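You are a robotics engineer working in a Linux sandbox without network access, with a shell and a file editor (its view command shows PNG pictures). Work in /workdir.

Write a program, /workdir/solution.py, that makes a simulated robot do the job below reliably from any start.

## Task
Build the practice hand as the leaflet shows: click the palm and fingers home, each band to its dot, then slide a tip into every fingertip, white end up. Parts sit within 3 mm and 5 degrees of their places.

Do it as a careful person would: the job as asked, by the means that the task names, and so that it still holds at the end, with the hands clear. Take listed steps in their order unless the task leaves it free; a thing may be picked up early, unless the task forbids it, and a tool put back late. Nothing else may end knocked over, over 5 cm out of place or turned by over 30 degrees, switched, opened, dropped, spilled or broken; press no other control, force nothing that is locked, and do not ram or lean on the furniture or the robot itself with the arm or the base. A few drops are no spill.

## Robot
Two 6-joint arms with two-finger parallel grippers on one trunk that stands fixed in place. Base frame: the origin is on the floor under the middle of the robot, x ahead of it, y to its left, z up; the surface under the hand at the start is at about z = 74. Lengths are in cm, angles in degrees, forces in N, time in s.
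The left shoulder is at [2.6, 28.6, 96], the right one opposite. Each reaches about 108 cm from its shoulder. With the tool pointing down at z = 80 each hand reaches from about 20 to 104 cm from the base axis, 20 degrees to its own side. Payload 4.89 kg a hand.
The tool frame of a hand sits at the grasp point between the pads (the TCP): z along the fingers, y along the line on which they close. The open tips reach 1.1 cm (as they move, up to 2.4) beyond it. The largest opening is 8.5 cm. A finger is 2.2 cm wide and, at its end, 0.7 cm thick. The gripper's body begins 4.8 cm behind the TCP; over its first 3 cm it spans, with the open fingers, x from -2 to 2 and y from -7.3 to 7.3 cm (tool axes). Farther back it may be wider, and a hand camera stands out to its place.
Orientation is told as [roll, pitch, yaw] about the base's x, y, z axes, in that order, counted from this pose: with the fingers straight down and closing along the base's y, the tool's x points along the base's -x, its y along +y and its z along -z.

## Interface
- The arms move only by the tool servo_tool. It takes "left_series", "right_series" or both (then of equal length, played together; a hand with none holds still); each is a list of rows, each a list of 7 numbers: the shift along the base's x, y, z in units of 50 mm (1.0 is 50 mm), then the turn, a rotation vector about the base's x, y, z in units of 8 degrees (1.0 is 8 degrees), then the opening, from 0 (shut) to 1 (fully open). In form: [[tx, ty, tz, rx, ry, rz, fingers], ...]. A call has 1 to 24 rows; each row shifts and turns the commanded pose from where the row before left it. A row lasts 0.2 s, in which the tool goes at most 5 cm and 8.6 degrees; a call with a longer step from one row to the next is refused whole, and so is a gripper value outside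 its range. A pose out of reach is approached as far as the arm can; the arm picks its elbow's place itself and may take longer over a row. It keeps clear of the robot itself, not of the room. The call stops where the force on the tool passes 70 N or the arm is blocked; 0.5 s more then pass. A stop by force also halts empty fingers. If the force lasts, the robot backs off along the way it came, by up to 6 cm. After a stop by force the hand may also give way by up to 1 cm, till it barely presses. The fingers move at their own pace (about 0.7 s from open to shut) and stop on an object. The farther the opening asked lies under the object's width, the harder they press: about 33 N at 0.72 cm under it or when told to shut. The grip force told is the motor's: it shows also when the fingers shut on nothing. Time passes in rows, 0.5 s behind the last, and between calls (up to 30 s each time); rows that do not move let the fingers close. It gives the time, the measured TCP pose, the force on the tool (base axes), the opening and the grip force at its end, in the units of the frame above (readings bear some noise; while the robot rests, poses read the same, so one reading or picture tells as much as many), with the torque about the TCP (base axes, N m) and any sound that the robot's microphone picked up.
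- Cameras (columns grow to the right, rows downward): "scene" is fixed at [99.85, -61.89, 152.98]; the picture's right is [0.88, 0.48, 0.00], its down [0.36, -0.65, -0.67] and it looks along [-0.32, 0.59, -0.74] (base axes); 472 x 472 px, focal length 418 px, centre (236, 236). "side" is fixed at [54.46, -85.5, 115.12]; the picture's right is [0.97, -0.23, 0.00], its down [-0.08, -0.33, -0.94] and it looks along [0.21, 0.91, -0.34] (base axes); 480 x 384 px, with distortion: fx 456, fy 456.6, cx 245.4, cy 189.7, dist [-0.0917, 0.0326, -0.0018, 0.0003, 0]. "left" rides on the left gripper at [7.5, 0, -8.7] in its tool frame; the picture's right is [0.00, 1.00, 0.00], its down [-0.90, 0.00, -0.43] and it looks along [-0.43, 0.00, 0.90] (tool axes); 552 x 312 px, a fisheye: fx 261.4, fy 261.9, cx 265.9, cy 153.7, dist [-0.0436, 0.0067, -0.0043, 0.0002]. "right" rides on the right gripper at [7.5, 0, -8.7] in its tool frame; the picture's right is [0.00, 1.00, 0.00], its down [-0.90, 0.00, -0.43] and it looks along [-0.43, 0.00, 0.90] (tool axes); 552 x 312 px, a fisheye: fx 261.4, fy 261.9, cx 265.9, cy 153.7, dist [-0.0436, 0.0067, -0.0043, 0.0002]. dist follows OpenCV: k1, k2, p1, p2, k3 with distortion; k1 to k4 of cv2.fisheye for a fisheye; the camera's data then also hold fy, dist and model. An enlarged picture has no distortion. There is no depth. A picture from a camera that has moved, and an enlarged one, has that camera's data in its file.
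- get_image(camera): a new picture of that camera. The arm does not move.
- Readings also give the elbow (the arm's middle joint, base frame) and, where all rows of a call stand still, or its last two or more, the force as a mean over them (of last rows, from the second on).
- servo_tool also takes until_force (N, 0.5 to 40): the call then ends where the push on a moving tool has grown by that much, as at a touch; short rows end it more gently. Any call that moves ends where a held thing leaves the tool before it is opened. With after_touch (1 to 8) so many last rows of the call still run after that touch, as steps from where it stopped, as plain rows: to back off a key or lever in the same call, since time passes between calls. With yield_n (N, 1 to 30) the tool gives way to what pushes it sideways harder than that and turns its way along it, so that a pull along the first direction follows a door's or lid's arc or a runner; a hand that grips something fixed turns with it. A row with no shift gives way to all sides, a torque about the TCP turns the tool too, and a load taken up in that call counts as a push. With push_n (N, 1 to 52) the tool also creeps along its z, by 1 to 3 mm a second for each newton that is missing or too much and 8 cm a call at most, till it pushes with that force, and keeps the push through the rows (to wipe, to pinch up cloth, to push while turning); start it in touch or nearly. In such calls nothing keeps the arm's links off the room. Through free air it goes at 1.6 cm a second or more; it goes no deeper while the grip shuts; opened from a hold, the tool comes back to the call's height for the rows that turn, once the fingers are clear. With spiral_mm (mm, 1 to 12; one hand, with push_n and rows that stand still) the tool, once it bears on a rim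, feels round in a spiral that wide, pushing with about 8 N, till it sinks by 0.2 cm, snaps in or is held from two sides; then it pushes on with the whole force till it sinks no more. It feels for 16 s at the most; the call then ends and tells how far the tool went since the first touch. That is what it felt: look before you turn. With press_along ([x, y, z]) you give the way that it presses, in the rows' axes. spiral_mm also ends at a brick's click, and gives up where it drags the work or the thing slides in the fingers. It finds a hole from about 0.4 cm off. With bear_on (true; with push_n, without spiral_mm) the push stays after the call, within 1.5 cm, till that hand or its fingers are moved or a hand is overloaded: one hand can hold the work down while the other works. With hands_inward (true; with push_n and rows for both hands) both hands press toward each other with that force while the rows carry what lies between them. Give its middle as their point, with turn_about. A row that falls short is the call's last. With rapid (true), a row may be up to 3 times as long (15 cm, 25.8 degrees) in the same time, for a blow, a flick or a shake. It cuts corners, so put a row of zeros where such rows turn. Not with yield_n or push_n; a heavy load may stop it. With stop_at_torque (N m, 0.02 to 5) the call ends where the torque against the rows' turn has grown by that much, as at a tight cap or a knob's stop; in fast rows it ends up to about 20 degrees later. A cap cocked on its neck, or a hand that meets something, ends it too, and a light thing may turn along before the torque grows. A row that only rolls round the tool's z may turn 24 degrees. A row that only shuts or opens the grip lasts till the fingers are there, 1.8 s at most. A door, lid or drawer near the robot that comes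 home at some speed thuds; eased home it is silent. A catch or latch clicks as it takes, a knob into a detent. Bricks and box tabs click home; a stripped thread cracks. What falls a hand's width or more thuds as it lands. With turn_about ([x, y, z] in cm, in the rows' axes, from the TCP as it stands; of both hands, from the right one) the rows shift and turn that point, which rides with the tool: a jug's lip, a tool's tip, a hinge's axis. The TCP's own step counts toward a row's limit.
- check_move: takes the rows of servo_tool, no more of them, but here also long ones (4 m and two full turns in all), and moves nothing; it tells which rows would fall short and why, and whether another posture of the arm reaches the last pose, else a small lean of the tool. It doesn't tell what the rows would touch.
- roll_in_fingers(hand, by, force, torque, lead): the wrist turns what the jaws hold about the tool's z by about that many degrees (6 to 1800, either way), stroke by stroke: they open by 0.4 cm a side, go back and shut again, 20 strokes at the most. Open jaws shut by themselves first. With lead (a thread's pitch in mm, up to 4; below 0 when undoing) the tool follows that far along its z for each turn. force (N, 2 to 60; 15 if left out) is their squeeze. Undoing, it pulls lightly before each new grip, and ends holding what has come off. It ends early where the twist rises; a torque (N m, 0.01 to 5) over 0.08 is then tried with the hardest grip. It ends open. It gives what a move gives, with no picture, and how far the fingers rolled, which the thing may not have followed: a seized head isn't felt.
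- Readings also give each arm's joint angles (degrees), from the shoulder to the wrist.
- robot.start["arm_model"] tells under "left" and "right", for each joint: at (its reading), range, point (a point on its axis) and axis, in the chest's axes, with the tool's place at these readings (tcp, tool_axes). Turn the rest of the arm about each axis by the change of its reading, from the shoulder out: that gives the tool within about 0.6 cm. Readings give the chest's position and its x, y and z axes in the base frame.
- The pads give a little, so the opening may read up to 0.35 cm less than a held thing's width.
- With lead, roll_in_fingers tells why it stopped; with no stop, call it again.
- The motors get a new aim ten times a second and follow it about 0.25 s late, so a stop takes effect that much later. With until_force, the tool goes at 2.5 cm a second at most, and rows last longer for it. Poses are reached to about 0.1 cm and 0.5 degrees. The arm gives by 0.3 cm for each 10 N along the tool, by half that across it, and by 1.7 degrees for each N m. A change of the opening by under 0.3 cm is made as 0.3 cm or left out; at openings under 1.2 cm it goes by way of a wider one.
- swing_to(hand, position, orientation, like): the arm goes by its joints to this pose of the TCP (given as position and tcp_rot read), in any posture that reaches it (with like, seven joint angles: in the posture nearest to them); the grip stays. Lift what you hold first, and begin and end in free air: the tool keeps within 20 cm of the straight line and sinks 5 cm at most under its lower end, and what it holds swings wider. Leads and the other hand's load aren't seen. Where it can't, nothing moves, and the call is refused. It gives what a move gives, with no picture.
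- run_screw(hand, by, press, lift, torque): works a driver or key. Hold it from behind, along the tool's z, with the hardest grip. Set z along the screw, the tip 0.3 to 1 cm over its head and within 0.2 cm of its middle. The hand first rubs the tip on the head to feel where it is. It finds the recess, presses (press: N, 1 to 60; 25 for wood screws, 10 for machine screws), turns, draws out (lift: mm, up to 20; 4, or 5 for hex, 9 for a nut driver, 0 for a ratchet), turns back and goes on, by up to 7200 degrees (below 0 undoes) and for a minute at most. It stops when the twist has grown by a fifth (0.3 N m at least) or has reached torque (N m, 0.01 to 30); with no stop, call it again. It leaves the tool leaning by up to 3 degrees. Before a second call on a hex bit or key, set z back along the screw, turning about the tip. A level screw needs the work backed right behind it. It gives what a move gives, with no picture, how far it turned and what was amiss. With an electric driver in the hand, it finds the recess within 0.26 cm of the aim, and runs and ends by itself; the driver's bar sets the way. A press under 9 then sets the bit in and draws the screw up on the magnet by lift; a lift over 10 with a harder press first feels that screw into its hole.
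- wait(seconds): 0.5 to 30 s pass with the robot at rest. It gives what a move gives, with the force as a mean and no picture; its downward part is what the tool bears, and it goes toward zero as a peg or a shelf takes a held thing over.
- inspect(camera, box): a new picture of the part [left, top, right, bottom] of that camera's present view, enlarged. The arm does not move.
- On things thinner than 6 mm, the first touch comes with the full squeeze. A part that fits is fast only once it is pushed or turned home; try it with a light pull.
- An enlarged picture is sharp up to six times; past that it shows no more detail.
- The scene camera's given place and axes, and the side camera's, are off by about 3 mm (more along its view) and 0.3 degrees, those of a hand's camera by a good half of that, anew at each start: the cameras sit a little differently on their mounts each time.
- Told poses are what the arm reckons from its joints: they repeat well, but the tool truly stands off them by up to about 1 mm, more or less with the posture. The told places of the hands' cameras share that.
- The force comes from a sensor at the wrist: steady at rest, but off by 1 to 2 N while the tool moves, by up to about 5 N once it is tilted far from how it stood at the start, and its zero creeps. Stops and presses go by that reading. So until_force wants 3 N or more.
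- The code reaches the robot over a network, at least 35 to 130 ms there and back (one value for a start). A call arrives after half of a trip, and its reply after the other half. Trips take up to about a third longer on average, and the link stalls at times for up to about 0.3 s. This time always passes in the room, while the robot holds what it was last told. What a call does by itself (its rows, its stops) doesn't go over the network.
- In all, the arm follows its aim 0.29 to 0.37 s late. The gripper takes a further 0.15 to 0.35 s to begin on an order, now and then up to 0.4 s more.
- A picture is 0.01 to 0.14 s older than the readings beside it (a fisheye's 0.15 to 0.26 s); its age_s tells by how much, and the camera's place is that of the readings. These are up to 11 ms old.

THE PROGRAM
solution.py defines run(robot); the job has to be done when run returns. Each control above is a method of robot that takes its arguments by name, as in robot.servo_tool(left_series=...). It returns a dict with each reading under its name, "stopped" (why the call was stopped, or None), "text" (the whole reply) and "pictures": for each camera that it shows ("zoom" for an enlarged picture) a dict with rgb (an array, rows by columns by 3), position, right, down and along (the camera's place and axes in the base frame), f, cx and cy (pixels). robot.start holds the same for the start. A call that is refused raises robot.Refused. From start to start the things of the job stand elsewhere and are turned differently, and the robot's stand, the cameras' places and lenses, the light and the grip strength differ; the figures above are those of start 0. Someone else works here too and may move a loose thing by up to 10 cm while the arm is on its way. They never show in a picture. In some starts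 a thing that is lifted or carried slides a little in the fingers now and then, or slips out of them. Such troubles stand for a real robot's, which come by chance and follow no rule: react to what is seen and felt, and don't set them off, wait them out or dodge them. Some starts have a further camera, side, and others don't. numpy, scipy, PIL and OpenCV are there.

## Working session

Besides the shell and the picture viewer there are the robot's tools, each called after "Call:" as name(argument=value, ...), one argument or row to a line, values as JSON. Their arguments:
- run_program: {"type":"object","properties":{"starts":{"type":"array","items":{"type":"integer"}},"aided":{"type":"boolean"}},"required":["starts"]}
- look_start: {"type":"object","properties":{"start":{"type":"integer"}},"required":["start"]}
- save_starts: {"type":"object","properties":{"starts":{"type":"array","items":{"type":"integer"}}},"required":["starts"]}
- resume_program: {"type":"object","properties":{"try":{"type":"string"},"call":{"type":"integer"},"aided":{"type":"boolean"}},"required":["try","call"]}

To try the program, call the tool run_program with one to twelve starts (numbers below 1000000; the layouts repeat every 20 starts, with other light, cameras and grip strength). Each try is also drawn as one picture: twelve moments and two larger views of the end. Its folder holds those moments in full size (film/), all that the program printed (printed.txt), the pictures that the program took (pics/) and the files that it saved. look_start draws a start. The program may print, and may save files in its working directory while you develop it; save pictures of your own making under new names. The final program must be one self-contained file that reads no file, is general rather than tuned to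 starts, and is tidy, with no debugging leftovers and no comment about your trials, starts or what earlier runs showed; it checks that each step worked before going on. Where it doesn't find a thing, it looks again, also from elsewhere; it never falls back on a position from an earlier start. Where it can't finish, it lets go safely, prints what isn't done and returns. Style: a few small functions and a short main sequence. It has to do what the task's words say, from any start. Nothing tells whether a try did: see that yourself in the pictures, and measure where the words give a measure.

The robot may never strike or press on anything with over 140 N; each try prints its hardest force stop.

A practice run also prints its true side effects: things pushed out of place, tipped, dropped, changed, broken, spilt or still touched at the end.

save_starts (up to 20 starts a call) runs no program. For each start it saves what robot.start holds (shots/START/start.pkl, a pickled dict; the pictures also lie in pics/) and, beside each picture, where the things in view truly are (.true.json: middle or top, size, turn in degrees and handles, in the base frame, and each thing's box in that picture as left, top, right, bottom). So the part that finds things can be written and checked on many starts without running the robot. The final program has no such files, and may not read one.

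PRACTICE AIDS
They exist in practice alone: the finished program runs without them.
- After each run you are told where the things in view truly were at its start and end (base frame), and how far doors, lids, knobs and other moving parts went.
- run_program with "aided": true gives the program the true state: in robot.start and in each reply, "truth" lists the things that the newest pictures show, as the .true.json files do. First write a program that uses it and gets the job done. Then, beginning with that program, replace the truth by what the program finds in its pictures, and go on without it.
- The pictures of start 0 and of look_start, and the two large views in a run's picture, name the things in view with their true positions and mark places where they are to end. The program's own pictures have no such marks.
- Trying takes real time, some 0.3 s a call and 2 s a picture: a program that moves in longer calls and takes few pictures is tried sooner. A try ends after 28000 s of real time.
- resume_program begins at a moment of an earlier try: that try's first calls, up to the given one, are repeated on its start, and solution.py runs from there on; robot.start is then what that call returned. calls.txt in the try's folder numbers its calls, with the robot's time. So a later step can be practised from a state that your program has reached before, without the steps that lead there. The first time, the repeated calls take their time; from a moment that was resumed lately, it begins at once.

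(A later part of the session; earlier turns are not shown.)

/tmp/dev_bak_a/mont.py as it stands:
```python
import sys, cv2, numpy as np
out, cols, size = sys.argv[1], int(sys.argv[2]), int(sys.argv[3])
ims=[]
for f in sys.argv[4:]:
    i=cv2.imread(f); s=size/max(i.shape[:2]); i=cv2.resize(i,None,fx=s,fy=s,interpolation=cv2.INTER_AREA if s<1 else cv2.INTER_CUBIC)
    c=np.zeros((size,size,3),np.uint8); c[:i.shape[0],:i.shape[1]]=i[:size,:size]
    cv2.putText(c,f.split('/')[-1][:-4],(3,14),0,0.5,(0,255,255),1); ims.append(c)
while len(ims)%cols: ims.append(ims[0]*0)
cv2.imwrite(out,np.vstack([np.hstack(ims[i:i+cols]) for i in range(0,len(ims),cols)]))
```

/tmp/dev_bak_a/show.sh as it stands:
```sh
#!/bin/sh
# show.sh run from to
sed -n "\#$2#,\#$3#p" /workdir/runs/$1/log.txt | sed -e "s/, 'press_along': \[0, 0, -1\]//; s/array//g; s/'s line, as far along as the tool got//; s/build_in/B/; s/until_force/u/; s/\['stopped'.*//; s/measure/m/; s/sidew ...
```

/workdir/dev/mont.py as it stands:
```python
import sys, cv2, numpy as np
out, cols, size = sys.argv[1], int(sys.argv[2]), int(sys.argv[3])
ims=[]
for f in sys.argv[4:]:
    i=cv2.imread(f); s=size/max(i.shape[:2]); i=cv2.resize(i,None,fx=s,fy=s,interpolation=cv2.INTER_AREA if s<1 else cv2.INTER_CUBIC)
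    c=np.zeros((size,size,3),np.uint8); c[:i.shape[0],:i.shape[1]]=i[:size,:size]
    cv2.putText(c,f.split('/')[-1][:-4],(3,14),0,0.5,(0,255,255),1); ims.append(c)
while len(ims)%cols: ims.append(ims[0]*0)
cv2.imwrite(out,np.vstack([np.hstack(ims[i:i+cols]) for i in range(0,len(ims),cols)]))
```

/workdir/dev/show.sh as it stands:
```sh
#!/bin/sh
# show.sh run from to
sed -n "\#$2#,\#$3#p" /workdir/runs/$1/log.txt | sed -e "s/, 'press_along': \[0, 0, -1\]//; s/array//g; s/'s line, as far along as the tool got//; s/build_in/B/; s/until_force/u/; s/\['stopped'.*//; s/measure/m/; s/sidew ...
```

Call:
run_program(
  starts=[81,82,83,87],
)

```text
start 81: the program ran to its end; ended at 3092 s after 1548 calls; force stops 0; side effects: none; picture: runs/027_start81/film.png
truly, at the start (base frame, cm): hand stand middle [73.3, 9.0, 77.1], turned -90.0 degrees; gold wrist cuff middle [81.3, 33.6, 75.5], turned -116.0 degrees; long french tip middle [72.4, -10.8, 77.0], turned -86.0 degrees; long french tip middle [72.7, -15.8, 77.0], turned -86.0 degrees; long french tip middle [73.2, -20.8, 77.0], turned -86.0 degrees; long french tip middle [73.5, -25.8, 77.0], turned -86.0 degrees; long french tip middle [73.7, -30.8, 77.0], turned -86.0 degrees; practice palm middle [79.9, 48.1, 76.3], turned 44.0 degrees; practice thumb middle [61.3, 54.3, 75.0], turned 157.0 degrees; index finger middle [63.8, 28.2, 79.4], turned -90.0 degrees; middle finger middle [63.8, 33.2, 79.8], turned -90.0 degrees; ring finger middle [63.8, 48.2, 79.5], turned -90.0 degrees; little finger middle [63.8, 38.2, 78.7], turned -90.0 degrees; left practice hand parts board middle [69.3, 38.2, 75.3], turned -90.0 degrees; right practice hand parts board middle [73.1, -20.8, 75.1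], turned -86.0 degrees
truly, at the end (base frame, cm): hand stand middle [73.3, 9.0, 77.1], turned -90.0 degrees; gold wrist cuff middle [73.3, 9.1, 76.7], turned -90.0 degrees; long french tip middle [73.1, 14.8, 88.5], turned -90.0 degrees; long french tip middle [73.0, 12.3, 94.7], turned -90.0 degrees; long french tip middle [73.0, 7.9, 94.9], turned -90.0 degrees; long french tip middle [73.0, 5.7, 93.3], turned 91.0 degrees; long french tip middle [73.0, 10.1, 95.5], turned -90.0 degrees; practice palm middle [73.3, 10.3, 82.7], turned -90.0 degrees; practice thumb middle [73.3, 14.8, 85.2], turned -90.0 degrees; index finger middle [73.3, 12.3, 90.6], turned -90.0 degrees; middle finger middle [73.3, 10.1, 91.0], turned -90.0 degrees; ring finger middle [73.3, 7.9, 90.7], turned -90.0 degrees; little finger middle [73.3, 5.7, 89.9], turned -91.0 degrees; left practice hand parts board middle [69.4, 38.3, 75.3], turned -90.0 degrees
DROP cuff [72. 17. 99.] | DROP palm [71. 26. 91.] | DROP index [66. 18. 93.] | DROP ring [66. 21. 96.] | DROP ring [ 68.  27. 100.] | ring: it does not sit in the jaws as it should | DROP ring [59.  7. 93.] | ring: it is not to be seen | DROP ring [62.  7. 96.] | DROP little [67.  5. 97.] | DROP tip 2 [ 74. -30.  99.] | tip 2: the right hand did not get to its place (stopped in r | DROP tip 4 [70. -8. 94.] | DROP tip 4 [64. -6. 84.] | tip 4: the other hand cannot take it | DROP tip 4 [ 65. -11.  98.] | tip 1: it has slipped out | built 12

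start 82: the program ran to its end; ended at 2255 s after 1090 calls; force stops 0; side effects: hand tip2 is still touched; picture: runs/027_start82/film.png
truly, at the start (base frame, cm): hand stand middle [58.3, 9.0, 77.1], turned -90.0 degrees; gold wrist cuff middle [56.6, 46.7, 75.9], turned -61.0 degrees; long french tip middle [53.1, -9.5, 77.0], turned -111.0 degrees; long french tip middle [51.3, -14.2, 77.0], turned -111.0 degrees; long french tip middle [49.7, -18.9, 77.0], turned -111.0 degrees; long french tip middle [47.9, -23.6, 77.0], turned -111.0 degrees; long french tip middle [46.0, -28.2, 77.0], turned -111.0 degrees; practice palm middle [64.6, 31.8, 76.5], turned 7.0 degrees; practice thumb middle [47.0, 39.2, 75.8], turned 92.0 degrees; index finger middle [50.7, 28.8, 79.4], turned -88.0 degrees; middle finger middle [50.5, 33.8, 79.8], turned -88.0 degrees; ring finger middle [50.0, 48.8, 79.5], turned -88.0 degrees; little finger middle [50.3, 38.8, 78.7], turned -88.0 degrees; left practice hand parts board middle [55.8, 39.0, 75.3], turned -88.0 degrees; right practice hand parts board middle [49.6, -18.9, 75.1], turned -111.0 degrees
truly, at the end (base frame, cm): hand stand middle [58.3, 9.0, 77.1], turned -90.0 degrees; gold wrist cuff middle [58.3, 9.0, 76.7], turned -90.0 degrees; long french tip middle [53.0, -9.5, 77.0], turned -111.0 degrees; long french tip middle [58.0, 14.8, 88.5], turned -90.0 degrees; long french tip middle [48.4, 29.0, 95.9], turned 90.0 degrees; long french tip middle [58.0, 5.7, 93.3], turned 90.0 degrees; long french tip middle [43.6, 15.2, 74.1], turned -141.0 degrees; practice palm middle [58.3, 10.3, 82.7], turned -90.0 degrees; practice thumb middle [58.3, 14.8, 85.2], turned -90.0 degrees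; index finger middle [58.3, 12.3, 90.6], turned -89.0 degrees; middle finger middle [58.3, 10.1, 91.0], turned -90.0 degrees; ring finger middle [58.3, 7.9, 90.7], turned -90.0 degrees; little finger middle [58.3, 5.7, 89.9], turned -90.0 degrees; left practice hand parts board middle [55.8, 39.1, 75.3], turned -88.0 degrees; right practice hand parts board middle [49.4, -18.9, 75.1], turned -111.0 degrees
DROP palm [66. 37. 94.] | DROP tip 2 [50. -1. 96.] | DROP tip 2 [51.  6. 96.] | DROP tip 1 [ 49. -11.  91.] | tip 1: the right hand did not get to its place (stopped in r | DROP tip 1 [44. -5. 81.] | tip 4: the right hand did not get to its place (stopped in r | tip 4: the jaws missed it | DROP tip 4 [49. 11. 97.] | tip 4: the right hand did not get to its place (stopped in r | tip 4: it does not go in | tip 4: the other hand cannot take it+++ | FAIL tip 4 210 | Traceback (most recent call last): | KeyError: 'lost' | built 10

start 83: the program ran to its end; ended at 694 s after 261 calls; force stops 0; side effects: none; picture: runs/027_start83/film.png
truly, at the start (base frame, cm): hand stand middle [73.3, 14.0, 77.1], turned -90.0 degrees; gold wrist cuff middle [89.8, 59.6, 75.1], turned -89.0 degrees; long french tip middle [66.3, -4.4, 77.0], turned -111.0 degrees; long french tip middle [64.6, -9.1, 77.0], turned -111.0 degrees; long french tip middle [62.9, -13.8, 77.0], turned -111.0 degrees; long french tip middle [61.1, -18.5, 77.0], turned -111.0 degrees; long french tip middle [59.2, -23.1, 77.0], turned -111.0 degrees; practice palm middle [72.2, 36.2, 79.7], turned -40.0 degrees; practice thumb middle [59.5, 55.7, 75.8], turned 66.0 degrees; index finger middle [63.8, 33.2, 79.4], turned -90.0 degrees; middle finger middle [63.8, 38.2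, 79.8], turned -90.0 degrees; ring finger middle [63.8, 53.2, 79.5], turned -90.0 degrees; little finger middle [63.8, 43.2, 78.7], turned -90.0 degrees; right practice hand parts board middle [62.8, -13.8, 75.1], turned -111.0 degrees; left practice hand parts board middle [69.3, 43.2, 75.3], turned -90.0 degrees
truly, at the end (base frame, cm): hand stand middle [73.3, 14.0, 77.1], turned -90.0 degrees; gold wrist cuff middle [93.1, 29.6, 75.1], turned 178.0 degrees; long french tip middle [66.3, -4.4, 77.0], turned -111.0 degrees; long french tip middle [64.6, -9.1, 77.0], turned -111.0 degrees; long french tip middle [62.9, -13.8, 77.0], turned -111.0 degrees; long french tip middle [61.1, -18.5, 77.0], turned -111.0 degrees; long french tip middle [59.2, -23.1, 77.0], turned -111.0 degrees; practice palm middle [72.2, 36.2, 79.7], turned -40.0 degrees; practice thumb middle [59.5, 55.7, 75.8], turned 66.0 degrees; index finger middle [63.8, 33.2, 79.4], turned -90.0 degrees; middle finger middle [63.8, 38.2, 79.8], turned -90.0 degrees; ring finger middle [63.8, 53.2, 79.5], turned -90.0 degrees; little finger middle [63.8, 43.2, 78.7], turned -90.0 degrees; left practice hand parts board middle [69.3, 43.2, 75.3], turned -90.0 degrees; right practice hand parts board middle [62.8, -13.8, 75.1], turned -111.0 degrees
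DROP cuff [90. 59. 99.] | DROP cuff [73. 26. 99.] | cuff: no grip fits on it, and there is no room to shove it++++++ | FAIL cuff 21 | the cuff could not be put in; not done: palm, cuff, thumb, i | built 0

start 87: the program ran to its end; ended at 1921 s after 970 calls; force stops 0; side effects: none; picture: runs/027_start87/film.png
truly, at the start (base frame, cm): hand stand middle [73.3, 9.0, 77.1], turned -90.0 degrees; gold wrist cuff middle [77.7, 43.9, 75.9], turned 99.0 degrees; long french tip middle [64.1, -8.8, 77.0], turned -91.0 degrees; long french tip middle [64.0, -13.8, 77.0], turned -91.0 degrees; long french tip middle [64.1, -18.8, 77.0], turned -91.0 degrees; long french tip middle [64.0, -23.8, 77.0], turned -91.0 degrees; practice palm middle [79.6, 28.9, 76.4], turned -20.0 degrees; practice thumb middle [65.2, 54.6, 75.0], turned -38.0 degrees; index finger middle [63.7, 28.8, 79.4], turned -91.0 degrees; middle finger middle [63.9, 33.8, 79.8], turned -91.0 degrees; ring finger middle [64.2, 48.8, 79.5], turned -91.0 degrees; little finger middle [64.0, 38.8, 78.7], turned -91.0 degrees; left practice hand parts board middle [69.5, 38.7, 75.3], turned -91.0 degrees; right practice hand parts board middle [64.0, -18.8, 75.1], turned -91.0 degrees
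truly, at the end (base frame, cm): hand stand middle [73.3, 9.0, 77.1], turned -90.0 degrees; gold wrist cuff middle [73.3, 9.0, 76.7], turned -90.0 degrees; long french tip middle [73.0, 7.9, 94.9], turned -90.0 degrees; long french tip middle [73.0, 12.3, 94.7], turned -90.0 degrees; long french tip middle [66.9, 12.2, 74.5], turned -55.0 degrees; long french tip middle [73.0, 5.7, 93.3], turned -89.0 degrees; long french tip middle [73.0, 14.8, 88.5], turned -90.0 degrees; practice palm middle [73.3, 10.3, 82.7], turned -90.0 degrees; practice thumb middle [73.3, 14.8, 85.2], turned -90.0 degrees; index finger middle [73.3, 12.3, 90.6], turned -90.0 degrees; middle finger middle [73.3, 10.1, 91.0], turned -90.0 degrees; ring finger middle [73.3, 7.9, 90.7], turned -90.0 degrees; little finger middle [73.3, 5.7, 89.9], turned -90.0 degrees; left practice hand parts board middle [69.5, 38.6, 75.3], turned -91.0 degrees
DROP ring [66. 31. 95.] | DROP ring [65. 23. 84.] | DROP little [67.  5. 96.] | DROP tip 1 [ 67.  12. 100.] | tip 5: it is not to be seen | tip 5: the stand is not to be seen+++++++ | FAIL tip 5 213 | built 12
```

```bash
cd /workdir/dev; grep -n "DROP tip 1" ../runs/027_start87/log.txt; ./show.sh 027_start87 "DROP tip 1" "FAIL" | grep -v "insert\|check_built\|check_hold\|take" | head -60
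```

```text
257:DROP tip 1 [ 67.  12. 100.]
DROP tip 1 [ 67.  12. 100.]
tip 1: the right hand did not get to its place (dropped)
[165] recover/follow_stand merit 0.63 moved [ 0.03 -0.   -0.  ] [ 0.   -0.   -0.28] []
[166] pick/examine merit 0.73 moved [-0.03  0.03  0.01] [ 0.91 -0.71 -0.69] []
===== tip 3
[179] pick/examine merit 0.40 moved [-0.17  0.03  0.37] [ 1.37 -7.06  6.67] []
[180] pick/examine merit 0.58 moved [-0.18  0.01 -0.14] [-0.31 -5.74  3.02] []
[181] pick/examine merit 0.12 moved [-0.11 -0.03  0.  ] [ 0.03 -0.49  0.29] []
===== tip 5
[194] pick merit 0.02 moved [-0.21  0.08  0.06] [0.47 2.78 0.23] []
[195] pick merit 0.02 moved [-0.24 -0.01  0.08] [0.3 3.5 0. ] []
[196] pick merit 0.02 moved [ 0.06 -0.   -0.07] [-0.19 -1.26  0.01] []
[197] pick merit 0.03 moved [ 0.08 -0.09 -0.07] [ 0.46 -0.8   0.09] []
tip 5: it is not to be seen
[198] recover/follow_stand merit 0.33 moved [ 0.01  0.   -0.01] [  0.     0.   -13.23] []
[199] recover/follow_stand merit 0.19 moved [ 0.38 -0.34 -0.  ] [-0.   -0.   10.12] []
tip 5: the stand is not to be seen
[200] recover/follow_stand merit 0.34 moved [ 0.02  0.01 -0.01] [ 0.    0.   -7.33] []
[201] recover/follow_stand merit 0.19 moved [ 0.42 -0.43  0.  ] [-0.   -0.    9.55] []
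tip 5: the stand is not to be seen
[202] recover/follow_stand merit 0.36 moved [ 0.02  0.01 -0.01] [  0.     0.   -15.98] []
[203] recover/follow_stand merit 0.18 moved [ 0.77 -0.54 -0.  ] [-0.   -0.    9.61] []
tip 5: the stand is not to be seen
[204] recover/follow_stand merit 0.34 moved [-0.01 -0.   -0.  ] [  0.     0.   -10.84] []
[205] recover/follow_stand merit 0.19 moved [ 0.41 -0.5   0.  ] [-0.   -0.    8.92] []
tip 5: the stand is not to be seen
[206] recover/follow_stand merit 0.34 moved [ 0.01 -0.   -0.01] [ 0.    0.   -7.37] []
[207] recover/follow_stand merit 0.18 moved [ 0.68 -0.3   0.  ] [-0.   -0.   19.98] []
tip 5: the stand is not to be seen
[208] recover/follow_stand merit 0.35 moved [ 0.  0. -0.] [ 0.    0.   -3.47] []
[209] recover/follow_stand merit 0.19 moved [ 0.68 -0.34  0.  ] [-0.   -0.   21.45] []
tip 5: the stand is not to be seen
[210] recover/follow_stand merit 0.35 moved [ 0.03  0.01 -0.01] [  0.     0.   -11.66] []
[211] recover/follow_stand merit 0.19 moved [ 0.45 -0.45  0.  ] [-0.   -0.   17.06] []
tip 5: the stand is not to be seen
[212] recover/follow_stand merit 0.34 moved [ 0.02  0.01 -0.  ] [ 0.   0.  -1.2] []
[213] recover/follow_stand merit 0.17 moved [ 0.43 -0.49  0.  ] [  0.     0.   -32.16] []
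tip 5: the stand is not to be seen
FAIL tip 5 213
```

```bash
cd /workdir/dev; ./show.sh 027_start82 "DROP tip 1 .*49" "FAIL" | grep -v "insert/m\|check_built" | cut -c1-190 | head -70; grep -h "stopped in r" ../runs/027_start8[12]/log.txt | grep -v "^ " | cut -c1-250
```

```text
DROP tip 1 [ 49. -11.  91.]
  t1148 insert right 2 {} went [0.01 0.   0.  ] at [ 49.44 -10.78  90.63] F [ 0.  -0.3 -0.2] open 0.0 29.9 
tip 1: the right hand did not get to its place (dropped)
[139] recover/follow_stand merit 0.68 moved [0.05 0.03 0.  ] [ 0.   -0.   -0.02] []
[140] pick/examine merit 0.86 moved [-0.01 -0.01 -0.05] [ 4.08 -1.89 -0.3 ] []
[141] pick/take/sw merit 0.90 moved [ 0.01 -0.   -0.  ] []
  t1214 pick/take/creep right 12 {'u': 5} went [-1.06  0.14 -3.08] at [ 45.66 -10.    76.5 ] F [-0.9  0.4  0.1] open 2.19 0.5 stopped in row 12 (right hand): FO
  t1216 pick/take right 2 {} went [0.02 0.   0.07] at [ 45.68 -10.    76.57] F [-1.3  0.4  1.8] open 1.05 37.0 
[142] pick/check_hold/sw merit 0.77 moved [ 0.02 -0.    0.03] [1.08]
  t1222 hand_over right 20 {} went [0.7  3.28 3.9 ] at [46.39 -6.68 84.39] F [-1.5 -0.3 -0.9] open 0.0 29.1 stopped in row 8 (right hand): the held thing left t
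tip 1: the right hand did not get to its place (stopped in row 8 (right hand): the held thing left the tool; the commanded pose is now the md one)
[143] recover/follow_stand merit 0.68 moved [0.04 0.03 0.01] [-0.   -0.   -0.05] []
[144] pick/examine merit 0.85 moved [-0.01 -0.02 -0.05] [ 0.63 -1.4   0.43] []
  t1276 pick/shove right 2 {} went [0. 0. 0.] at [ 48.08 -11.8   91.3 ] F [-0.9  0.7 -0.4] open 0.0 29.5 
  t1285 pick/shove/creep right 23 {'u': 3} went [ 0.01 -0.03 -2.98] at [ 45.17 -11.09  76.45] F [0.5 0.1 0.6] open 0.0 27.4 stopped in row 22 (right hand): FORC
  t1291 pick/shove right 23 {'push_n': 3} went [-1.78  0.96 -0.01] at [ 43.39 -10.13  76.44] F [ 1.1 -0.6  2.9] open 0.0 27.3 
[145] pick/examine merit 0.16 moved [-0.26  0.18 -0.01] [1.41 3.89 0.82] []
[146] pick/examine merit 0.86 moved [ 0.62  1.29 -0.48] [   1.71    0.55 -179.56] []
[147] pick/take/sw merit 0.88 moved [ 0.01 -0.01  0.02] []
  t1332 pick/take/creep right 12 {'u': 5} went [-0.42 -1.06 -3.07] at [ 43.14 -11.16  76.5 ] F [-0.1  1.1  0.6] open 2.19 0.1 stopped in row 12 (right hand): FO
  t1334 pick/take right 2 {} went [0.01 0.   0.03] at [ 43.15 -11.16  76.53] F [0.3 0.6 1.3] open 1.08 36.4 
[148] pick/check_hold/sw merit 0.77 moved [-0.07 -0.   -0.  ] [1.08]
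DROP tip 1 [44. -5. 81.]
  t1342 hand_over right 2 {} went [-0.09  0.06 -0.01] at [43.56 -4.86 81.24] F [-0.4 -0.1 -0.3] open 0.0 26.7 
tip 1: the right hand did not get to its place (dropped)
[149] recover/follow_stand merit 0.68 moved [0.04 0.04 0.  ] [ 0.   -0.   -0.08] []
[150] pick/examine merit 0.80 moved [-0.06 -0.    0.04] [-0.16 -1.6   0.56] []
  t1397 pick/shove right 2 {} went [ 0.01 -0.01  0.  ] at [ 49.99 -17.87  91.93] F [-0.1  0.5 -0.2] open 0.0 26.9 
  t1410 pick/shove/creep right 24 {'u': 3} went [ 0.01  0.05 -3.06] at [ 47.26 -17.01  77.25] F [0.2 0.3 1.2] open 0.0 26.8 stopped in row 23 (right hand): FORC
  t1415 pick/shove right 23 {'push_n': 3} went [-1.8   0.96  0.  ] at [ 45.46 -16.05  77.25] F [ 0.6 -0.7  3.1] open 0.0 26.7 
[151] pick/examine merit 0.82 moved [-0.35  0.19  0.  ] [ 0.27  0.65 -0.27] []
[152] pick/take/sw merit 0.90 moved [ 0.02 -0.01  0.02] []
  t1453 pick/take/creep right 12 {'u': 5} went [-0.51 -1.03 -3.09] at [ 46.02 -15.11  77.29] F [-0.3  1.3  0.7] open 2.19 0.0 stopped in row 12 (right hand): FO
  t1454 pick/take right 2 {} went [0.   0.03 0.05] at [ 46.02 -15.08  77.34] F [0.2 0.8 2.7] open 1.08 37.2 
[153] pick/check_hold/sw merit 0.74 moved [-0.1   0.11 -0.02] [1.08]
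[154] hand_over/check_hold/sw merit 0.72 moved [ 0.06  0.09 -0.03] [1.08]
[155] hand_over/take/settle merit 0.70 moved [0.03 0.05 0.02] [ 0.99  1.   -1.85] [1.08]
[156] hand_over/take/settle merit 0.70 moved [0.04 0.04 0.14] [ 1.22 -3.2  -4.52] [1.08]
[157] hand_over/take/sw merit 0.32 moved [ 0.25 -0.13  0.19] [1.08]
  t1486 hand_over/take/creep left 12 {'u': 5} went [ 1.26 -2.48 -1.96] at [49.95  7.08 92.83] F [ 1.7  0.7 -1. ] open 1.35 0.1 
  t1488 hand_over/take left 2 {} went [-0.02  0.01 -0.04] at [49.93  7.09 92.79] F [ 0.8  2.4 -1. ] open 0.24 30.6 
  t1525 insert/creep left 20 {'u': 4} went [ 5.72 -0.05 -0.63] at [57.82  5.08 98.16] F [-0.7 -0.3  1.2] open 0.21 30.0 
  t1530 insert left 12 {'u': 4} went [ 0.27 -0.01 -1.38] at [58.09  5.07 96.8 ] F [-0.5 -0.5  1.6] open 0.21 30.9 
  t1533 insert/push left 8 {'push_n': 5} went [ 0.02  0.01 -0.1 ] at [58.11  5.08 96.7 ] F [-2.1 -1.8  5.5] open 0.21 30.8 
===== tip 4
[169] pick/examine merit 0.86 moved [-0.02 -0.01 -0.06] [ 0.22 -0.13 -0.13] []
[170] pick/take/sw merit 0.91 moved [-0.02  0.01  0.02] []
  t1586 pick/take/creep right 12 {'u': 5} went [ 0.54  0.92 -3.06] at [42.45 -5.87 76.52] F [-0.1  0.1  1.2] open 2.19 0.2 stopped in row 12 (right hand): FORCE
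  t1587 pick/take right 2 {} went [ 0.   -0.02  0.05] at [42.45 -5.89 76.57] F [ 0.3 -0.6  1.9] open 1.05 36.7 
[171] pick/check_hold/sw merit 0.78 moved [ 0.05 -0.01  0.02] [1.08]
  t1595 hand_over right 52 {} went [1.88 2.12 2.48] at [44.31 -3.76 83.04] F [-0.4 -0.7 -0.3] open 0.0 27.7 stopped in row 13 (right hand): the held thing left 
tip 4: the right hand did not get to its place (stopped in row 13 (right hand): the held thing left the tool; the commanded pose is now the md one)
[172] recover/follow_stand merit 0.68 moved [0.04 0.04 0.  ] [ 0. -0. -0.] []
[173] pick/examine merit 0.86 moved [ 0.    0.02 -0.06] [-0.21 -1.23  0.07] []
[174] pick/take/sw merit 0.90 moved [ 0.01 -0.01 -0.01] []
  t1660 pick/take/creep right 12 {'u': 5} went [-0.62 -0.92 -2.95] at [46.03 -7.21 76.6 ] F [-0.5  1.2 -0.2] open 1.59 0.0 stopped in row 12 (right hand): FORCE
  t1662 pick/take right 2 {} went [0.   0.02 0.07] at [46.03 -7.19 76.67] F [-0.6  0.4  2.8] open 0.0 26.8 
tip 4: the jaws missed it
[175] recover/follow_stand merit 0.67 moved [0.03 0.03 0.02] [ 0.    0.   -0.02] []
[176] pick/examine merit 0.05 moved [-0.14 -0.   -0.04] [-0.92 -2.31 -0.34] []
[177] pick/examine merit 0.86 moved [ 0.32  0.05 -0.48] [ 0.46 -0.44  0.81] []
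  t1703 pick/shove right 2 {} went [0. 0. 0.] at [49.35 -7.03 91.34] F [-0.6  0.6 -0.4] open 0.0 29.6 
  t1713 pick/shove/creep right 24 {'u': 3} went [ 0.03  0.   -3.05] at [46.73 -7.5  76.42] F [-0.3  0.2  1.2] open 0.0 26.7 stopped in row 24 (right hand): FORC
  t1719 pick/shove right 23 {'push_n': 3} went [-1.83  0.99  0.01] at [44.9  -6.51 76.43] F [ 0.7 -0.4  2.8] open 0.0 27.4 
[178] pick/examine merit 0.06 moved [ 0.13 -0.14  0.01] [-0.89 -0.48 -2.3 ] []
[179] pick/examine merit 0.87 moved [ 0.11 -0.17 -0.48] [ 0.5  -0.32  0.74] []
[180] pick/take/sw merit 0.90 moved [-0.   -0.02 -0.01] []
  t1760 pick/take/creep right 12 {'u': 5} went [-0.58 -0.89 -3.08] at [44.89 -6.7  76.5 ] F [-0.4  1.1  0.2] open 2.19 0.0 stopped in row 12 (right hand): FORCE
  t1761 pick/take right 2 {} went [0.   0.   0.03] at [44.89 -6.7  76.53] F [-0.3  1.   0.4] open 1.08 36.9 
[181] pick/check_hold/sw merit 0.74 moved [-0.03  0.04 -0.  ] [1.08]
tip 2: the right hand did not get to its place (stopped in row 9 (right hand): the held thing left the tool; the commanded pose is now the measured one)
tip 1: the right hand did not get to its place (stopped in row 8 (right hand): the held thing left the tool; the commanded pose is now the measured one)
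tip 4: the right hand did not get to its place (stopped in row 13 (right hand): the held thing left the tool; the commanded pose is now the measured one)
tip 4: the right hand did not get to its place (stopped in row 16 (right hand): the held thing left the tool; the commanded pose is now the measured one)
```

```bash
cd /workdir/dev; ./show.sh 027_start82 "^.181. " "FAIL" | cut -c1-170 | head -60; cd ../runs/027_start82; python ../../dev/mont.py ../../v/a.jpg 5 300 v142_0.jpg v148_0.jpg v153_0.jpg v171_0.jpg v181_0.jpg ../027_start87/v198_0.jpg ../027_start87/v198_1.jpg ../027_start87/v165_0.jpg ../027_start87/v165_1.jpg ../027_start83/v021_0.jpg
```

```text
[181] pick/check_hold/sw merit 0.74 moved [-0.03  0.04 -0.  ] [1.08]
[182] hand_over/check_hold/sw merit 0.65 moved [ 0.    0.07 -0.03] [1.08]
[183] hand_over/take/settle merit 0.63 moved [-0.01  0.02 -0.01] [-0.7  -3.36 -3.11] [1.08]
[184] hand_over/take/settle merit 0.69 moved [-0.    0.05  0.06] [ 3.01 -0.84  0.29] [1.08]
[185] hand_over/take/sw merit 0.69 moved [-0.02  0.    0.02] [1.08]
  t1789 hand_over/take/creep left 12 {'u': 5} went [ 0.15 -2.07 -2.89] at [44.23  6.83 83.94] F [ 0.6  1.1 -1. ] open 1.29 0.0 
  t1790 hand_over/take left 2 {} went [ 0.    0.   -0.01] at [44.23  6.83 83.93] F [ 0.8  0.9 -0.7] open 0.21 30.1 
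DROP tip 4 [49. 11. 97.]
  t1816 insert left 2 {} went [ 0.08 -0.05  0.  ] at [49.57 10.66 96.67] F [-0.4 -0.2  0.6] open 0.0 30.1 
tip 4: the left hand did not get to its place (dropped)
[186] recover/follow_stand merit 0.66 moved [0.04 0.04 0.01] [0.   0.   0.01] []
[187] pick/examine merit 0.86 moved [-0.01  0.02 -0.11] [-0.04 -1.2  -0.38] []
[188] pick/take/sw merit 0.88 moved [-0.07  0.01  0.03] []
  t1879 pick/take/creep right 12 {'u': 5} went [ 1.11 -0.04 -3.11] at [51.37 -1.03 76.51] F [ 1.1 -0.1  1.1] open 2.25 0.1 stopped in row 12 (right hand): FORCE
  t1880 pick/take right 2 {} went [-0.01  0.    0.02] at [51.36 -1.03 76.53] F [ 0.9 -0.2  0.5] open 1.08 36.7 
[189] pick/check_hold/sw merit 0.75 moved [0.08 0.12 0.03] [1.08]
  t1896 hand_over right 40 {} went [-5.87  3.14  6.34] at [45.45  2.1  86.83] F [-1.4 -0.1 -3.2] open 0.0 27.2 heard: thud | stopped in row 16 (right hand): the
tip 4: the right hand did not get to its place (stopped in row 16 (right hand): the held thing left the tool; the commanded pose is now the md one)
[190] recover/follow_stand merit 0.69 moved [0.03 0.02 0.  ] [ 0.   -0.   -0.07] []
[191] pick/examine merit 0.86 moved [-0.03  0.   -0.02] [ 0.2  -2.35 -0.53] []
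[192] pick/take/sw merit 0.90 moved [-0.01 -0.05 -0.04] []
  t1984 pick/take/creep right 12 {'u': 5} went [-0.68  0.94 -3.16] at [36.05  4.61 76.5 ] F [-1.1  0.  -0.9] open 2.19 0.0 stopped in row 12 (right hand): FORCE
  t1986 pick/take right 2 {} went [ 0.   -0.01  0.03] at [36.05  4.6  76.53] F [-1.   0.1 -0.4] open 1.08 36.7 
[193] pick/check_hold/sw merit 0.70 moved [ 0.01  0.02 -0.07] [1.08]
[194] hand_over/check_hold/sw merit 0.70 moved [-0.06  0.15  0.06] [1.08]
[195] hand_over/take/settle merit 0.63 moved [-0.04  0.11  0.06] [ 0.25 -0.19  0.9 ] [1.08]
[196] hand_over/take/settle merit 0.68 moved [-0.06 -0.07  0.01] [ 0.31 -2.15 -2.38] [1.08]
[197] hand_over/take/sw merit 0.67 moved [-0.02  0.01  0.01] [1.08]
  t2018 hand_over/take/creep left 12 {'u': 5} went [-0.03 -1.88 -2.88] at [44.12  7.03 84.23] F [ 0.2  1.  -1. ] open 1.29 0.0 
  t2020 hand_over/take left 2 {} went [ 0.   -0.01  0.01] at [44.12  7.02 84.24] F [ 0.2 -0.9 -1. ] open 0.21 30.3 
[198] insert/m/sw merit 0.87 moved [ 0.02  0.1  -0.01] [0.21]
[199] insert/m/sw merit 0.87 moved [ 0.09  0.09 -0.01] [0.21]
[200] insert/m/settle merit 0.80 moved [-0.   -0.06 -0.09] [ 0.82  0.   -0.  ] [0.21]
[201] insert/m/settle merit 0.81 moved [ 0.   -0.06  0.03] [ 0.86 -0.   -0.  ] [0.21]
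  t2059 insert/creep left 20 {'u': 4} went [ 2.7   0.01 -0.16] at [54.78 12.81 99.72] F [-1.3  0.   0.4] open 0.0 29.5 heard: thud | stopped in row 10 (left han
tip 4: it does not go in
[202] recover/follow_stand merit 0.67 moved [0.04 0.05 0.01] [ 0.    0.   -0.03] []
[203] pick/examine merit 0.87 moved [ 0.01 -0.01 -0.1 ] [ 3.51 -1.78 -1.03] []
  t2144 pick/shove left 2 {} went [-0.01  0.    0.  ] at [53.68 16.83 91.49] F [-0.4  1.2  1.4] open 0.0 29.5 
  t2158 pick/shove/creep left 23 {'u': 3} went [ 0.03 -0.01 -3.01] at [56.08 16.95 76.74] F [0.2 0.4 0. ] open 0.0 26.8 stopped in row 23 (left hand): FORCE
  t2163 pick/shove left 23 {'push_n': 3} went [-0.6   2.03 -0.02] at [55.48 18.98 76.72] F [-0.2 -0.7  2. ] open 0.0 26.9 
[204] pick/examine merit 0.08 moved [-0.29 -0.13 -0.11] [ 1.78 -0.98  6.03] []
[205] pick/examine merit 0.85 moved [-0.18 -0.02 -0.4 ] [-1.68  0.8   0.7 ] []
[206] pick/take/sw merit 0.83 moved [-0.04 -0.05 -0.03] []
  t2205 pick/take/creep left 12 {'u': 5} went [ 1.13 -0.22 -3.09] at [56.51 18.5  76.58] F [-0.2  1.5  0.8] open 2.19 0.0 stopped in row 12 (left hand): FORCE
  t2207 pick/take left 2 {} went [-0.02 -0.01  0.02] at [56.49 18.49 76.6 ] F [-0.6  2.1  0.9] open 1.08 36.9 
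[207] pick/check_hold/sw merit 0.81 moved [-0.    0.02 -0.03] [1.08]
tip 4: the other hand cannot take it
[208] recover/follow_stand merit 0.72 moved [0.01 0.01 0.  ] [-0.    0.   -0.08] [1.08]
tip 4: the other hand cannot take it
[209] recover/follow_stand merit 0.70 moved [0.04 0.02 0.  ] [ 0.    0.   -0.04] [1.08]
tip 4: the other hand cannot take it
[210] recover/follow_stand merit 0.71 moved [ 0.    0.02 -0.  ] [ 0.    0.   -0.09] [1.08]
tip 4: the other hand cannot take it
FAIL tip 4 210[ WARN:0@0.044] global loadsave.cpp:275 findDecoder imread_('../027_start83/v021_0.jpg'): can't open/read file: check file path/integrity
Traceback (most recent call last):
  File "/workdir/runs/027_start82/../../dev/mont.py", line 5, in <module>
    i=cv2.imread(f); s=size/max(i.shape[:2]); i=cv2.resize(i,None,fx=s,fy=s,interpolation=cv2.INTER_AREA if s<1 else cv2.INTER_CUBIC)
                                ^^^^^^^
AttributeError: 'NoneType' object has no attribute 'shape'
```

View /workdir/v/a.jpg

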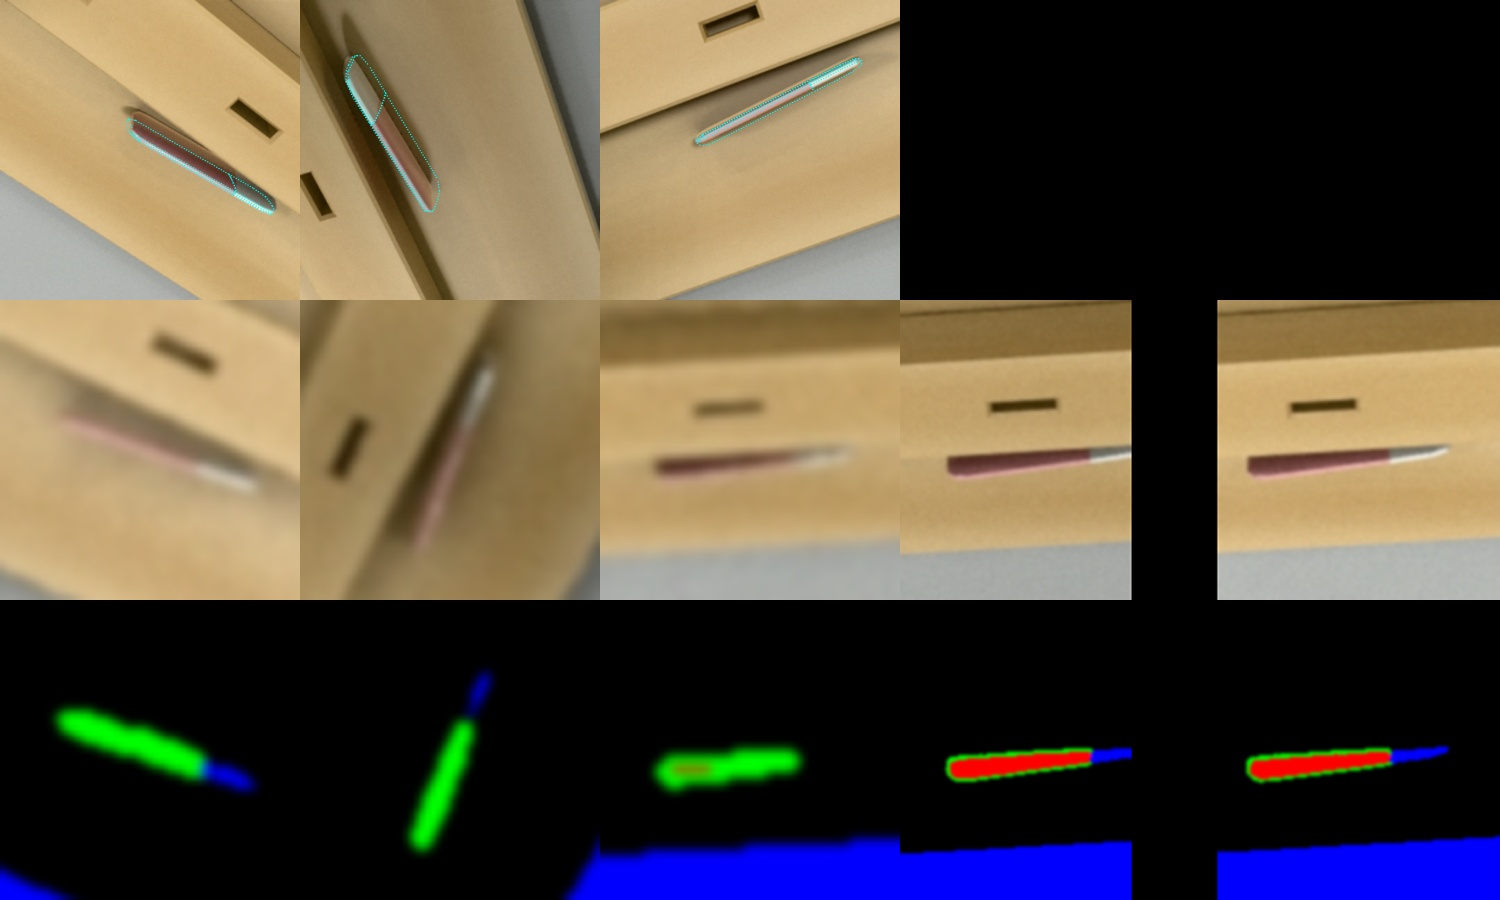

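```bash
cd /workdir/runs/027_start82; python ../../dev/mont.py ../../v/a.jpg 5 300 v142_0.jpg v171_0.jpg v189_0.jpg v153_0.jpg v181_0.jpg ../027_start87/v198_0.jpg ../027_start87/v198_1.jpg ../027_start87/v165_0.jpg ../027_start87/v165_1.jpg $(ls ../027_start83/pics/*_zoom.png | sort -t/ -k4 -n | tail -3 | head -1); grep "left t" log.txt | grep "^ " | cut -c1-260
```

```text
  t1222 hand_over right 20 {} went [0.7  3.28 3.9 ] at [46.39 -6.68 84.39] F [-1.5 -0.3 -0.9] open 0.0 29.1 stopped in row 8 (right hand): the held thing left the tool; the commanded pose is now the measured one
  t1595 hand_over right 52 {} went [1.88 2.12 2.48] at [44.31 -3.76 83.04] F [-0.4 -0.7 -0.3] open 0.0 27.7 stopped in row 13 (right hand): the held thing left the tool; the commanded pose is now the measured one
  t1896 hand_over right 40 {} went [-5.87  3.14  6.34] at [45.45  2.1  86.83] F [-1.4 -0.1 -3.2] open 0.0 27.2 heard: thud | stopped in row 16 (right hand): the held thing left the tool; the commanded pose is now the measured one
  t2059 insert/creep left 20 {'until_force': 4} went [ 2.7   0.01 -0.16] at [54.78 12.81 99.72] F [-1.3  0.   0.4] open 0.0 29.5 heard: thud | stopped in row 10 (left hand): the held thing left the tool; the commanded pose is now the measured one
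```

View /workdir/v/a.jpg

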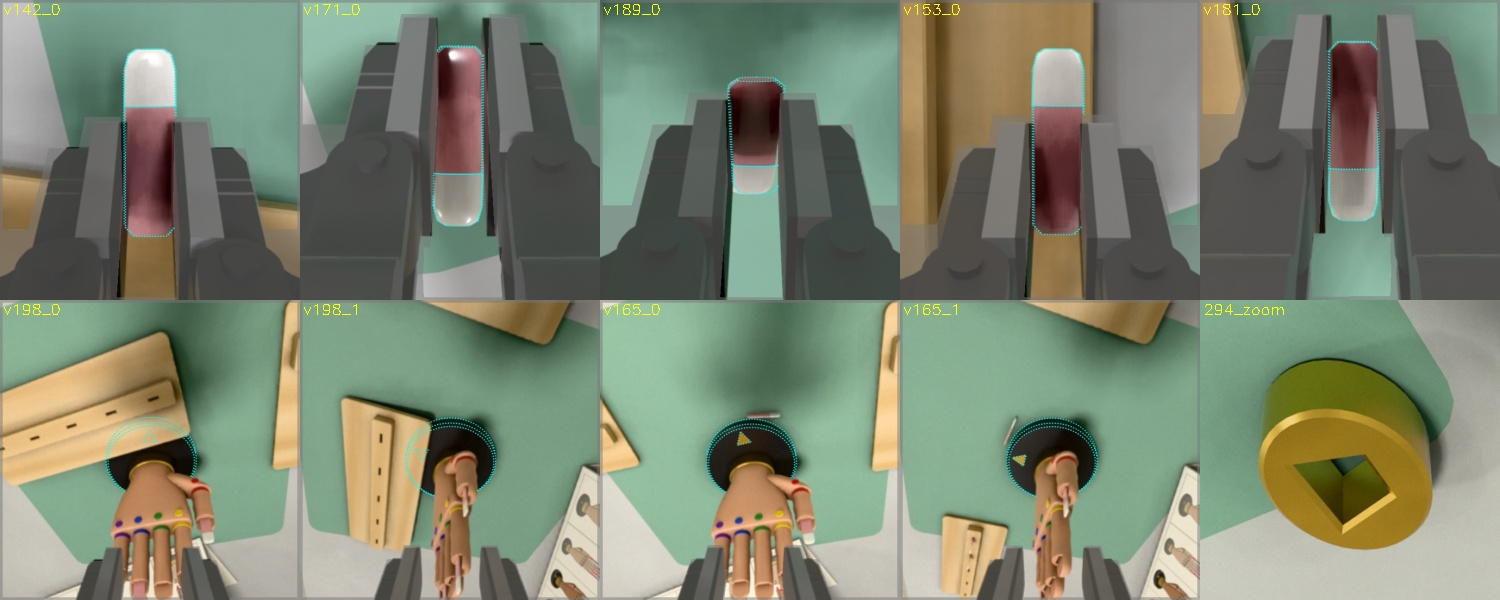

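```bash
cd /workdir/dev; ./show.sh 027_start87 "DROP tip 1" "not to be seen" | grep -v "insert/m" | cut -c1-190 | head -40; cat ../runs/027_start87/printed.txt | tail -5
```

```text
DROP tip 1 [ 67.  12. 100.]
  t1366 insert right 2 {} went [ 0.   -0.01  0.  ] at [ 66.96  11.85 100.21] F [1.  0.8 0.8] open 0.0 28.9 
tip 1: the right hand did not get to its place (dropped)
[165] recover/follow_stand merit 0.63 moved [ 0.03 -0.   -0.  ] [ 0.   -0.   -0.28] []
[166] pick/examine merit 0.73 moved [-0.03  0.03  0.01] [ 0.91 -0.71 -0.69] []
[167] pick/take/sw merit 0.59 moved [0.04 0.11 0.04] []
  t1423 pick/take/creep right 12 {'u': 5} went [-0.12  0.42 -3.29] at [ 64.01 -14.11  80.36] F [1.  1.1 0.9] open 1.28 0.0 
  t1425 pick/take right 2 {} went [0.01 0.   0.  ] at [ 64.02 -14.11  80.36] F [1.5 0.6 1.1] open 0.19 29.3 
  t1443 insert/creep right 20 {'u': 4} went [ 5.82 -0.02 -0.62] at [72.83 12.08 99.65] F [0.5 0.7 1. ] open 0.19 29.1 
  t1449 insert right 13 {'u': 4} went [ 0.26  0.03 -1.48] at [73.1  12.12 98.21] F [1.3 0.9 1.3] open 0.19 29.3 
  t1451 insert/push right 8 {'push_n': 5} went [ 0.    0.   -0.01] at [73.1  12.12 98.2 ] F [1.3 0.9 4.9] open 0.19 29.3 
[176] check_built/sw merit 0.85 moved [-0.02  0.05 -0.06] []
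[177] check_built/sw merit 0.71 moved [0.   0.02 0.05] []
[178] check_built merit 0.73 moved [ 0.01  0.01 -0.  ] [-1.25 -1.38 -3.51] []
===== tip 3
[179] pick/examine merit 0.40 moved [-0.17  0.03  0.37] [ 1.37 -7.06  6.67] []
[180] pick/examine merit 0.58 moved [-0.18  0.01 -0.14] [-0.31 -5.74  3.02] []
[181] pick/examine merit 0.12 moved [-0.11 -0.03  0.  ] [ 0.03 -0.49  0.29] []
[182] pick/take/sw merit 0.50 moved [-0.16  0.02 -0.02] []
  t1488 pick/take/creep right 12 {'u': 5} went [ 0.45  0.03 -3.63] at [63.42 -9.21 79.92] F [0.2 1.  0.6] open 1.28 0.0 
  t1490 pick/take right 2 {} went [-0.01  0.    0.  ] at [63.41 -9.21 79.92] F [0.2 1.1 0.9] open 0.19 29.4 
  t1508 insert/creep right 20 {'u': 4} went [ 5.76 -0.04 -0.65] at [72.85  7.47 99.24] F [1.2 0.2 0.8] open 0.19 29.4 
  t1512 insert right 12 {'u': 4} went [ 0.24  0.11 -1.36] at [73.09  7.58 97.87] F [1.  0.4 0.8] open 0.19 29.2 
  t1515 insert/push right 8 {'push_n': 5} went [-0.01  0.   -0.05] at [73.08  7.58 97.82] F [0.8 0.4 6.1] open 0.19 29.9 
[191] check_built/sw merit 0.79 moved [-0.05  0.02 -0.09] []
[192] check_built/sw merit 0.76 moved [ 0.01 -0.05  0.02] []
[193] check_built merit 0.70 moved [ 0.02  0.01 -0.02] [-0.24  0.2  -2.68] []
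===== tip 5
[194] pick merit 0.02 moved [-0.21  0.08  0.06] [0.47 2.78 0.23] []
[195] pick merit 0.02 moved [-0.24 -0.01  0.08] [0.3 3.5 0. ] []
[196] pick merit 0.02 moved [ 0.06 -0.   -0.07] [-0.19 -1.26  0.01] []
[197] pick merit 0.03 moved [ 0.08 -0.09 -0.07] [ 0.46 -0.8   0.09] []
tip 5: it is not to be seen
DROP ring [66. 31. 95.] | DROP ring [65. 23. 84.] | DROP little [67.  5. 96.] | DROP tip 1 [ 67.  12. 100.] | tip 5: it is not to be seen | tip 5: the stand is not to be seen+++++++ | FAIL tip 5 213 | built 12
```

View /workdir/runs/027_start87/film.png

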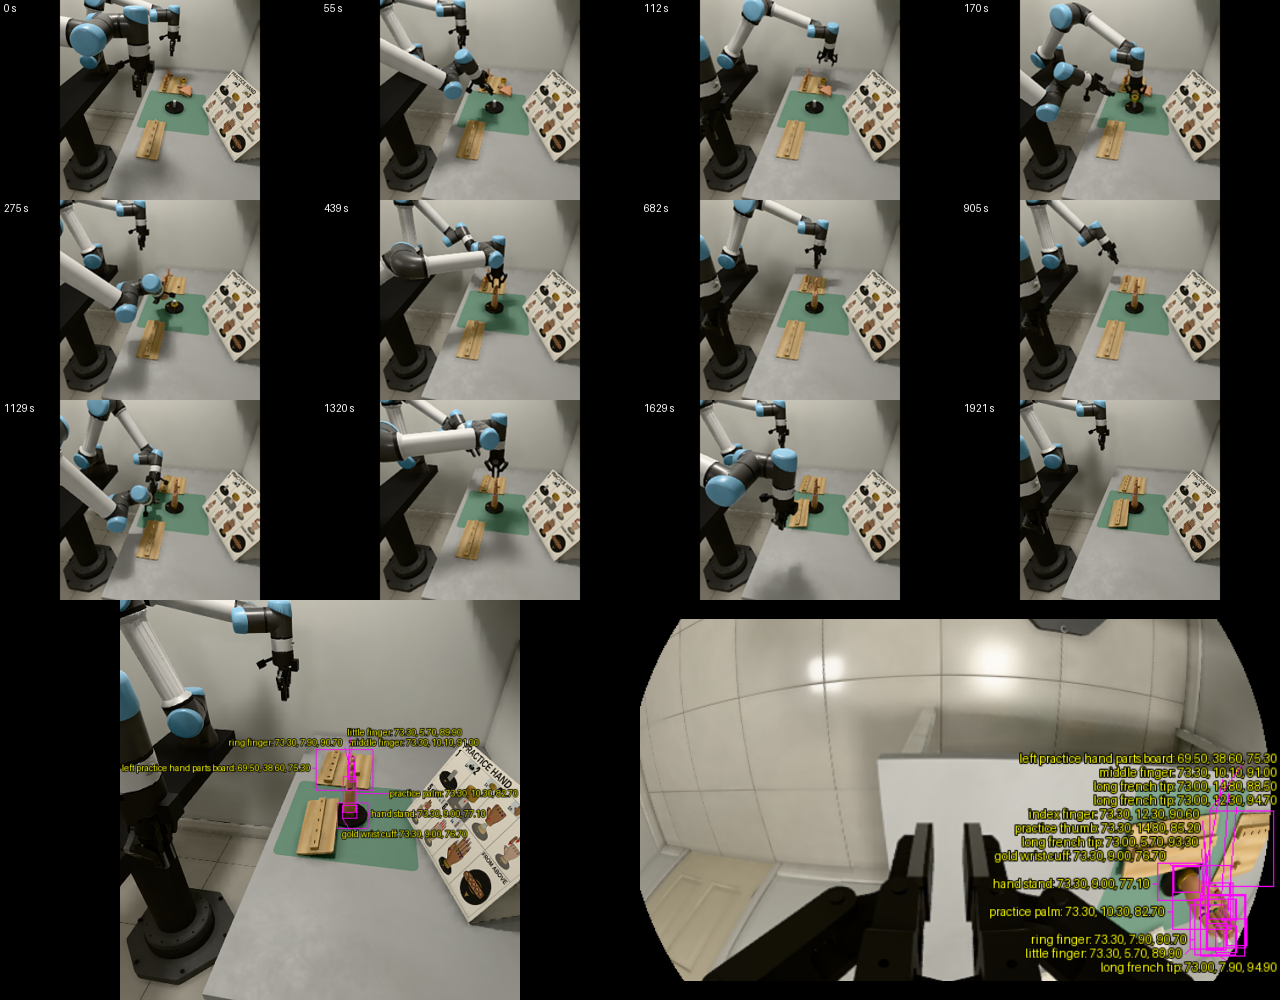

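```bash
cd /workdir/runs/027_start87; grep -n -E " (14[2-9][0-9]|150[0-9])\.[0-9]" calls.txt | grep -i inspect | cut -c1-100 | head -20; head -3 calls.txt | cut -c1-200; ls v18*_*.jpg
```

```text
696:696 1437.2 s inspect
697:697 1437.3 s inspect
701:701 1444.5 s inspect
702:702 1444.6 s inspect
708:708 1455.4 s inspect
709:709 1455.4 s inspect
713:713 1466.5 s inspect
716:716 1471.2 s inspect
721:721 1483.3 s inspect
731:731 1501.0 s inspect
732:732 1501.2 s inspect
736:736 1508.6 s inspect
737:737 1508.7 s inspect
1 2.3 s servo_tool
2 5.3 s servo_tool
3 6.3 s wait
v182_0.jpg
v183_0.jpg
v184_0.jpg
v185_0.jpg
v186_0.jpg
v187_0.jpg
v188_0.jpg
v189_0.jpg
```

```bash
cd /workdir/runs/027_start87; ls pics | grep png | sort -n | awk -F_ '$1>700 && $1<800' | tr '\n' ' '; sed -n 709,731p calls.txt | tr '\n' ';'
```

```text
701_zoom.png 706_zoom.png 718_zoom.png 721_zoom.png 725_zoom.png 729_zoom.png 732_zoom.png 733_zoom.png 734_zoom.png 737_zoom.png 740_zoom.png 745_zoom.png 755_zoom.png 756_zoom.png 760_zoom.png 761_zoom.png 767_zoom.png 768_zoom.png 773_zoom.png 776_zoom.png 781_zoom.png 791_zoom.png 792_zoom.png 796_zoom.png 797_zoom.png 709 1455.4 s inspect;710 1461.4 s servo_tool;711 1465.4 s servo_tool;712 1466.5 s wait;713 1466.5 s inspect;714 1470.1 s servo_tool;715 1471.2 s wait;716 1471.2 s inspect;717 1474.9 s servo_tool;718 1480.5 s servo_tool;719 1482.2 s servo_tool;720 1483.2 s wait;721 1483.3 s inspect;722 1484.7 s servo_tool;723 1487.8 s servo_tool;724 1489.5 s servo_tool;725 1491.6 s servo_tool;726 1492.7 s wait;727 1495.7 s servo_tool;728 1498.8 s servo_tool;729 1499.9 s wait;730 1500.9 s wait;731 1501.0 s inspect;
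```

```bash
cd /workdir/runs/027_start87; python ../../dev/mont.py ../../v/a.jpg 5 300 pics/{732,733,734,773,776}_zoom.png v182_0.jpg pics/{791,792}_zoom.png pics/740_zoom.png pics/745_zoom.png; ls pics | grep png | sort -n | awk -F_ '$1>800 && $1<830' | tr '\n' ' '
```

```text
803_zoom.png 804_zoom.png 808_zoom.png 811_zoom.png 814_zoom.png 815_zoom.png 816_zoom.png 821_zoom.png 824_zoom.png 827_zoom.png 
```

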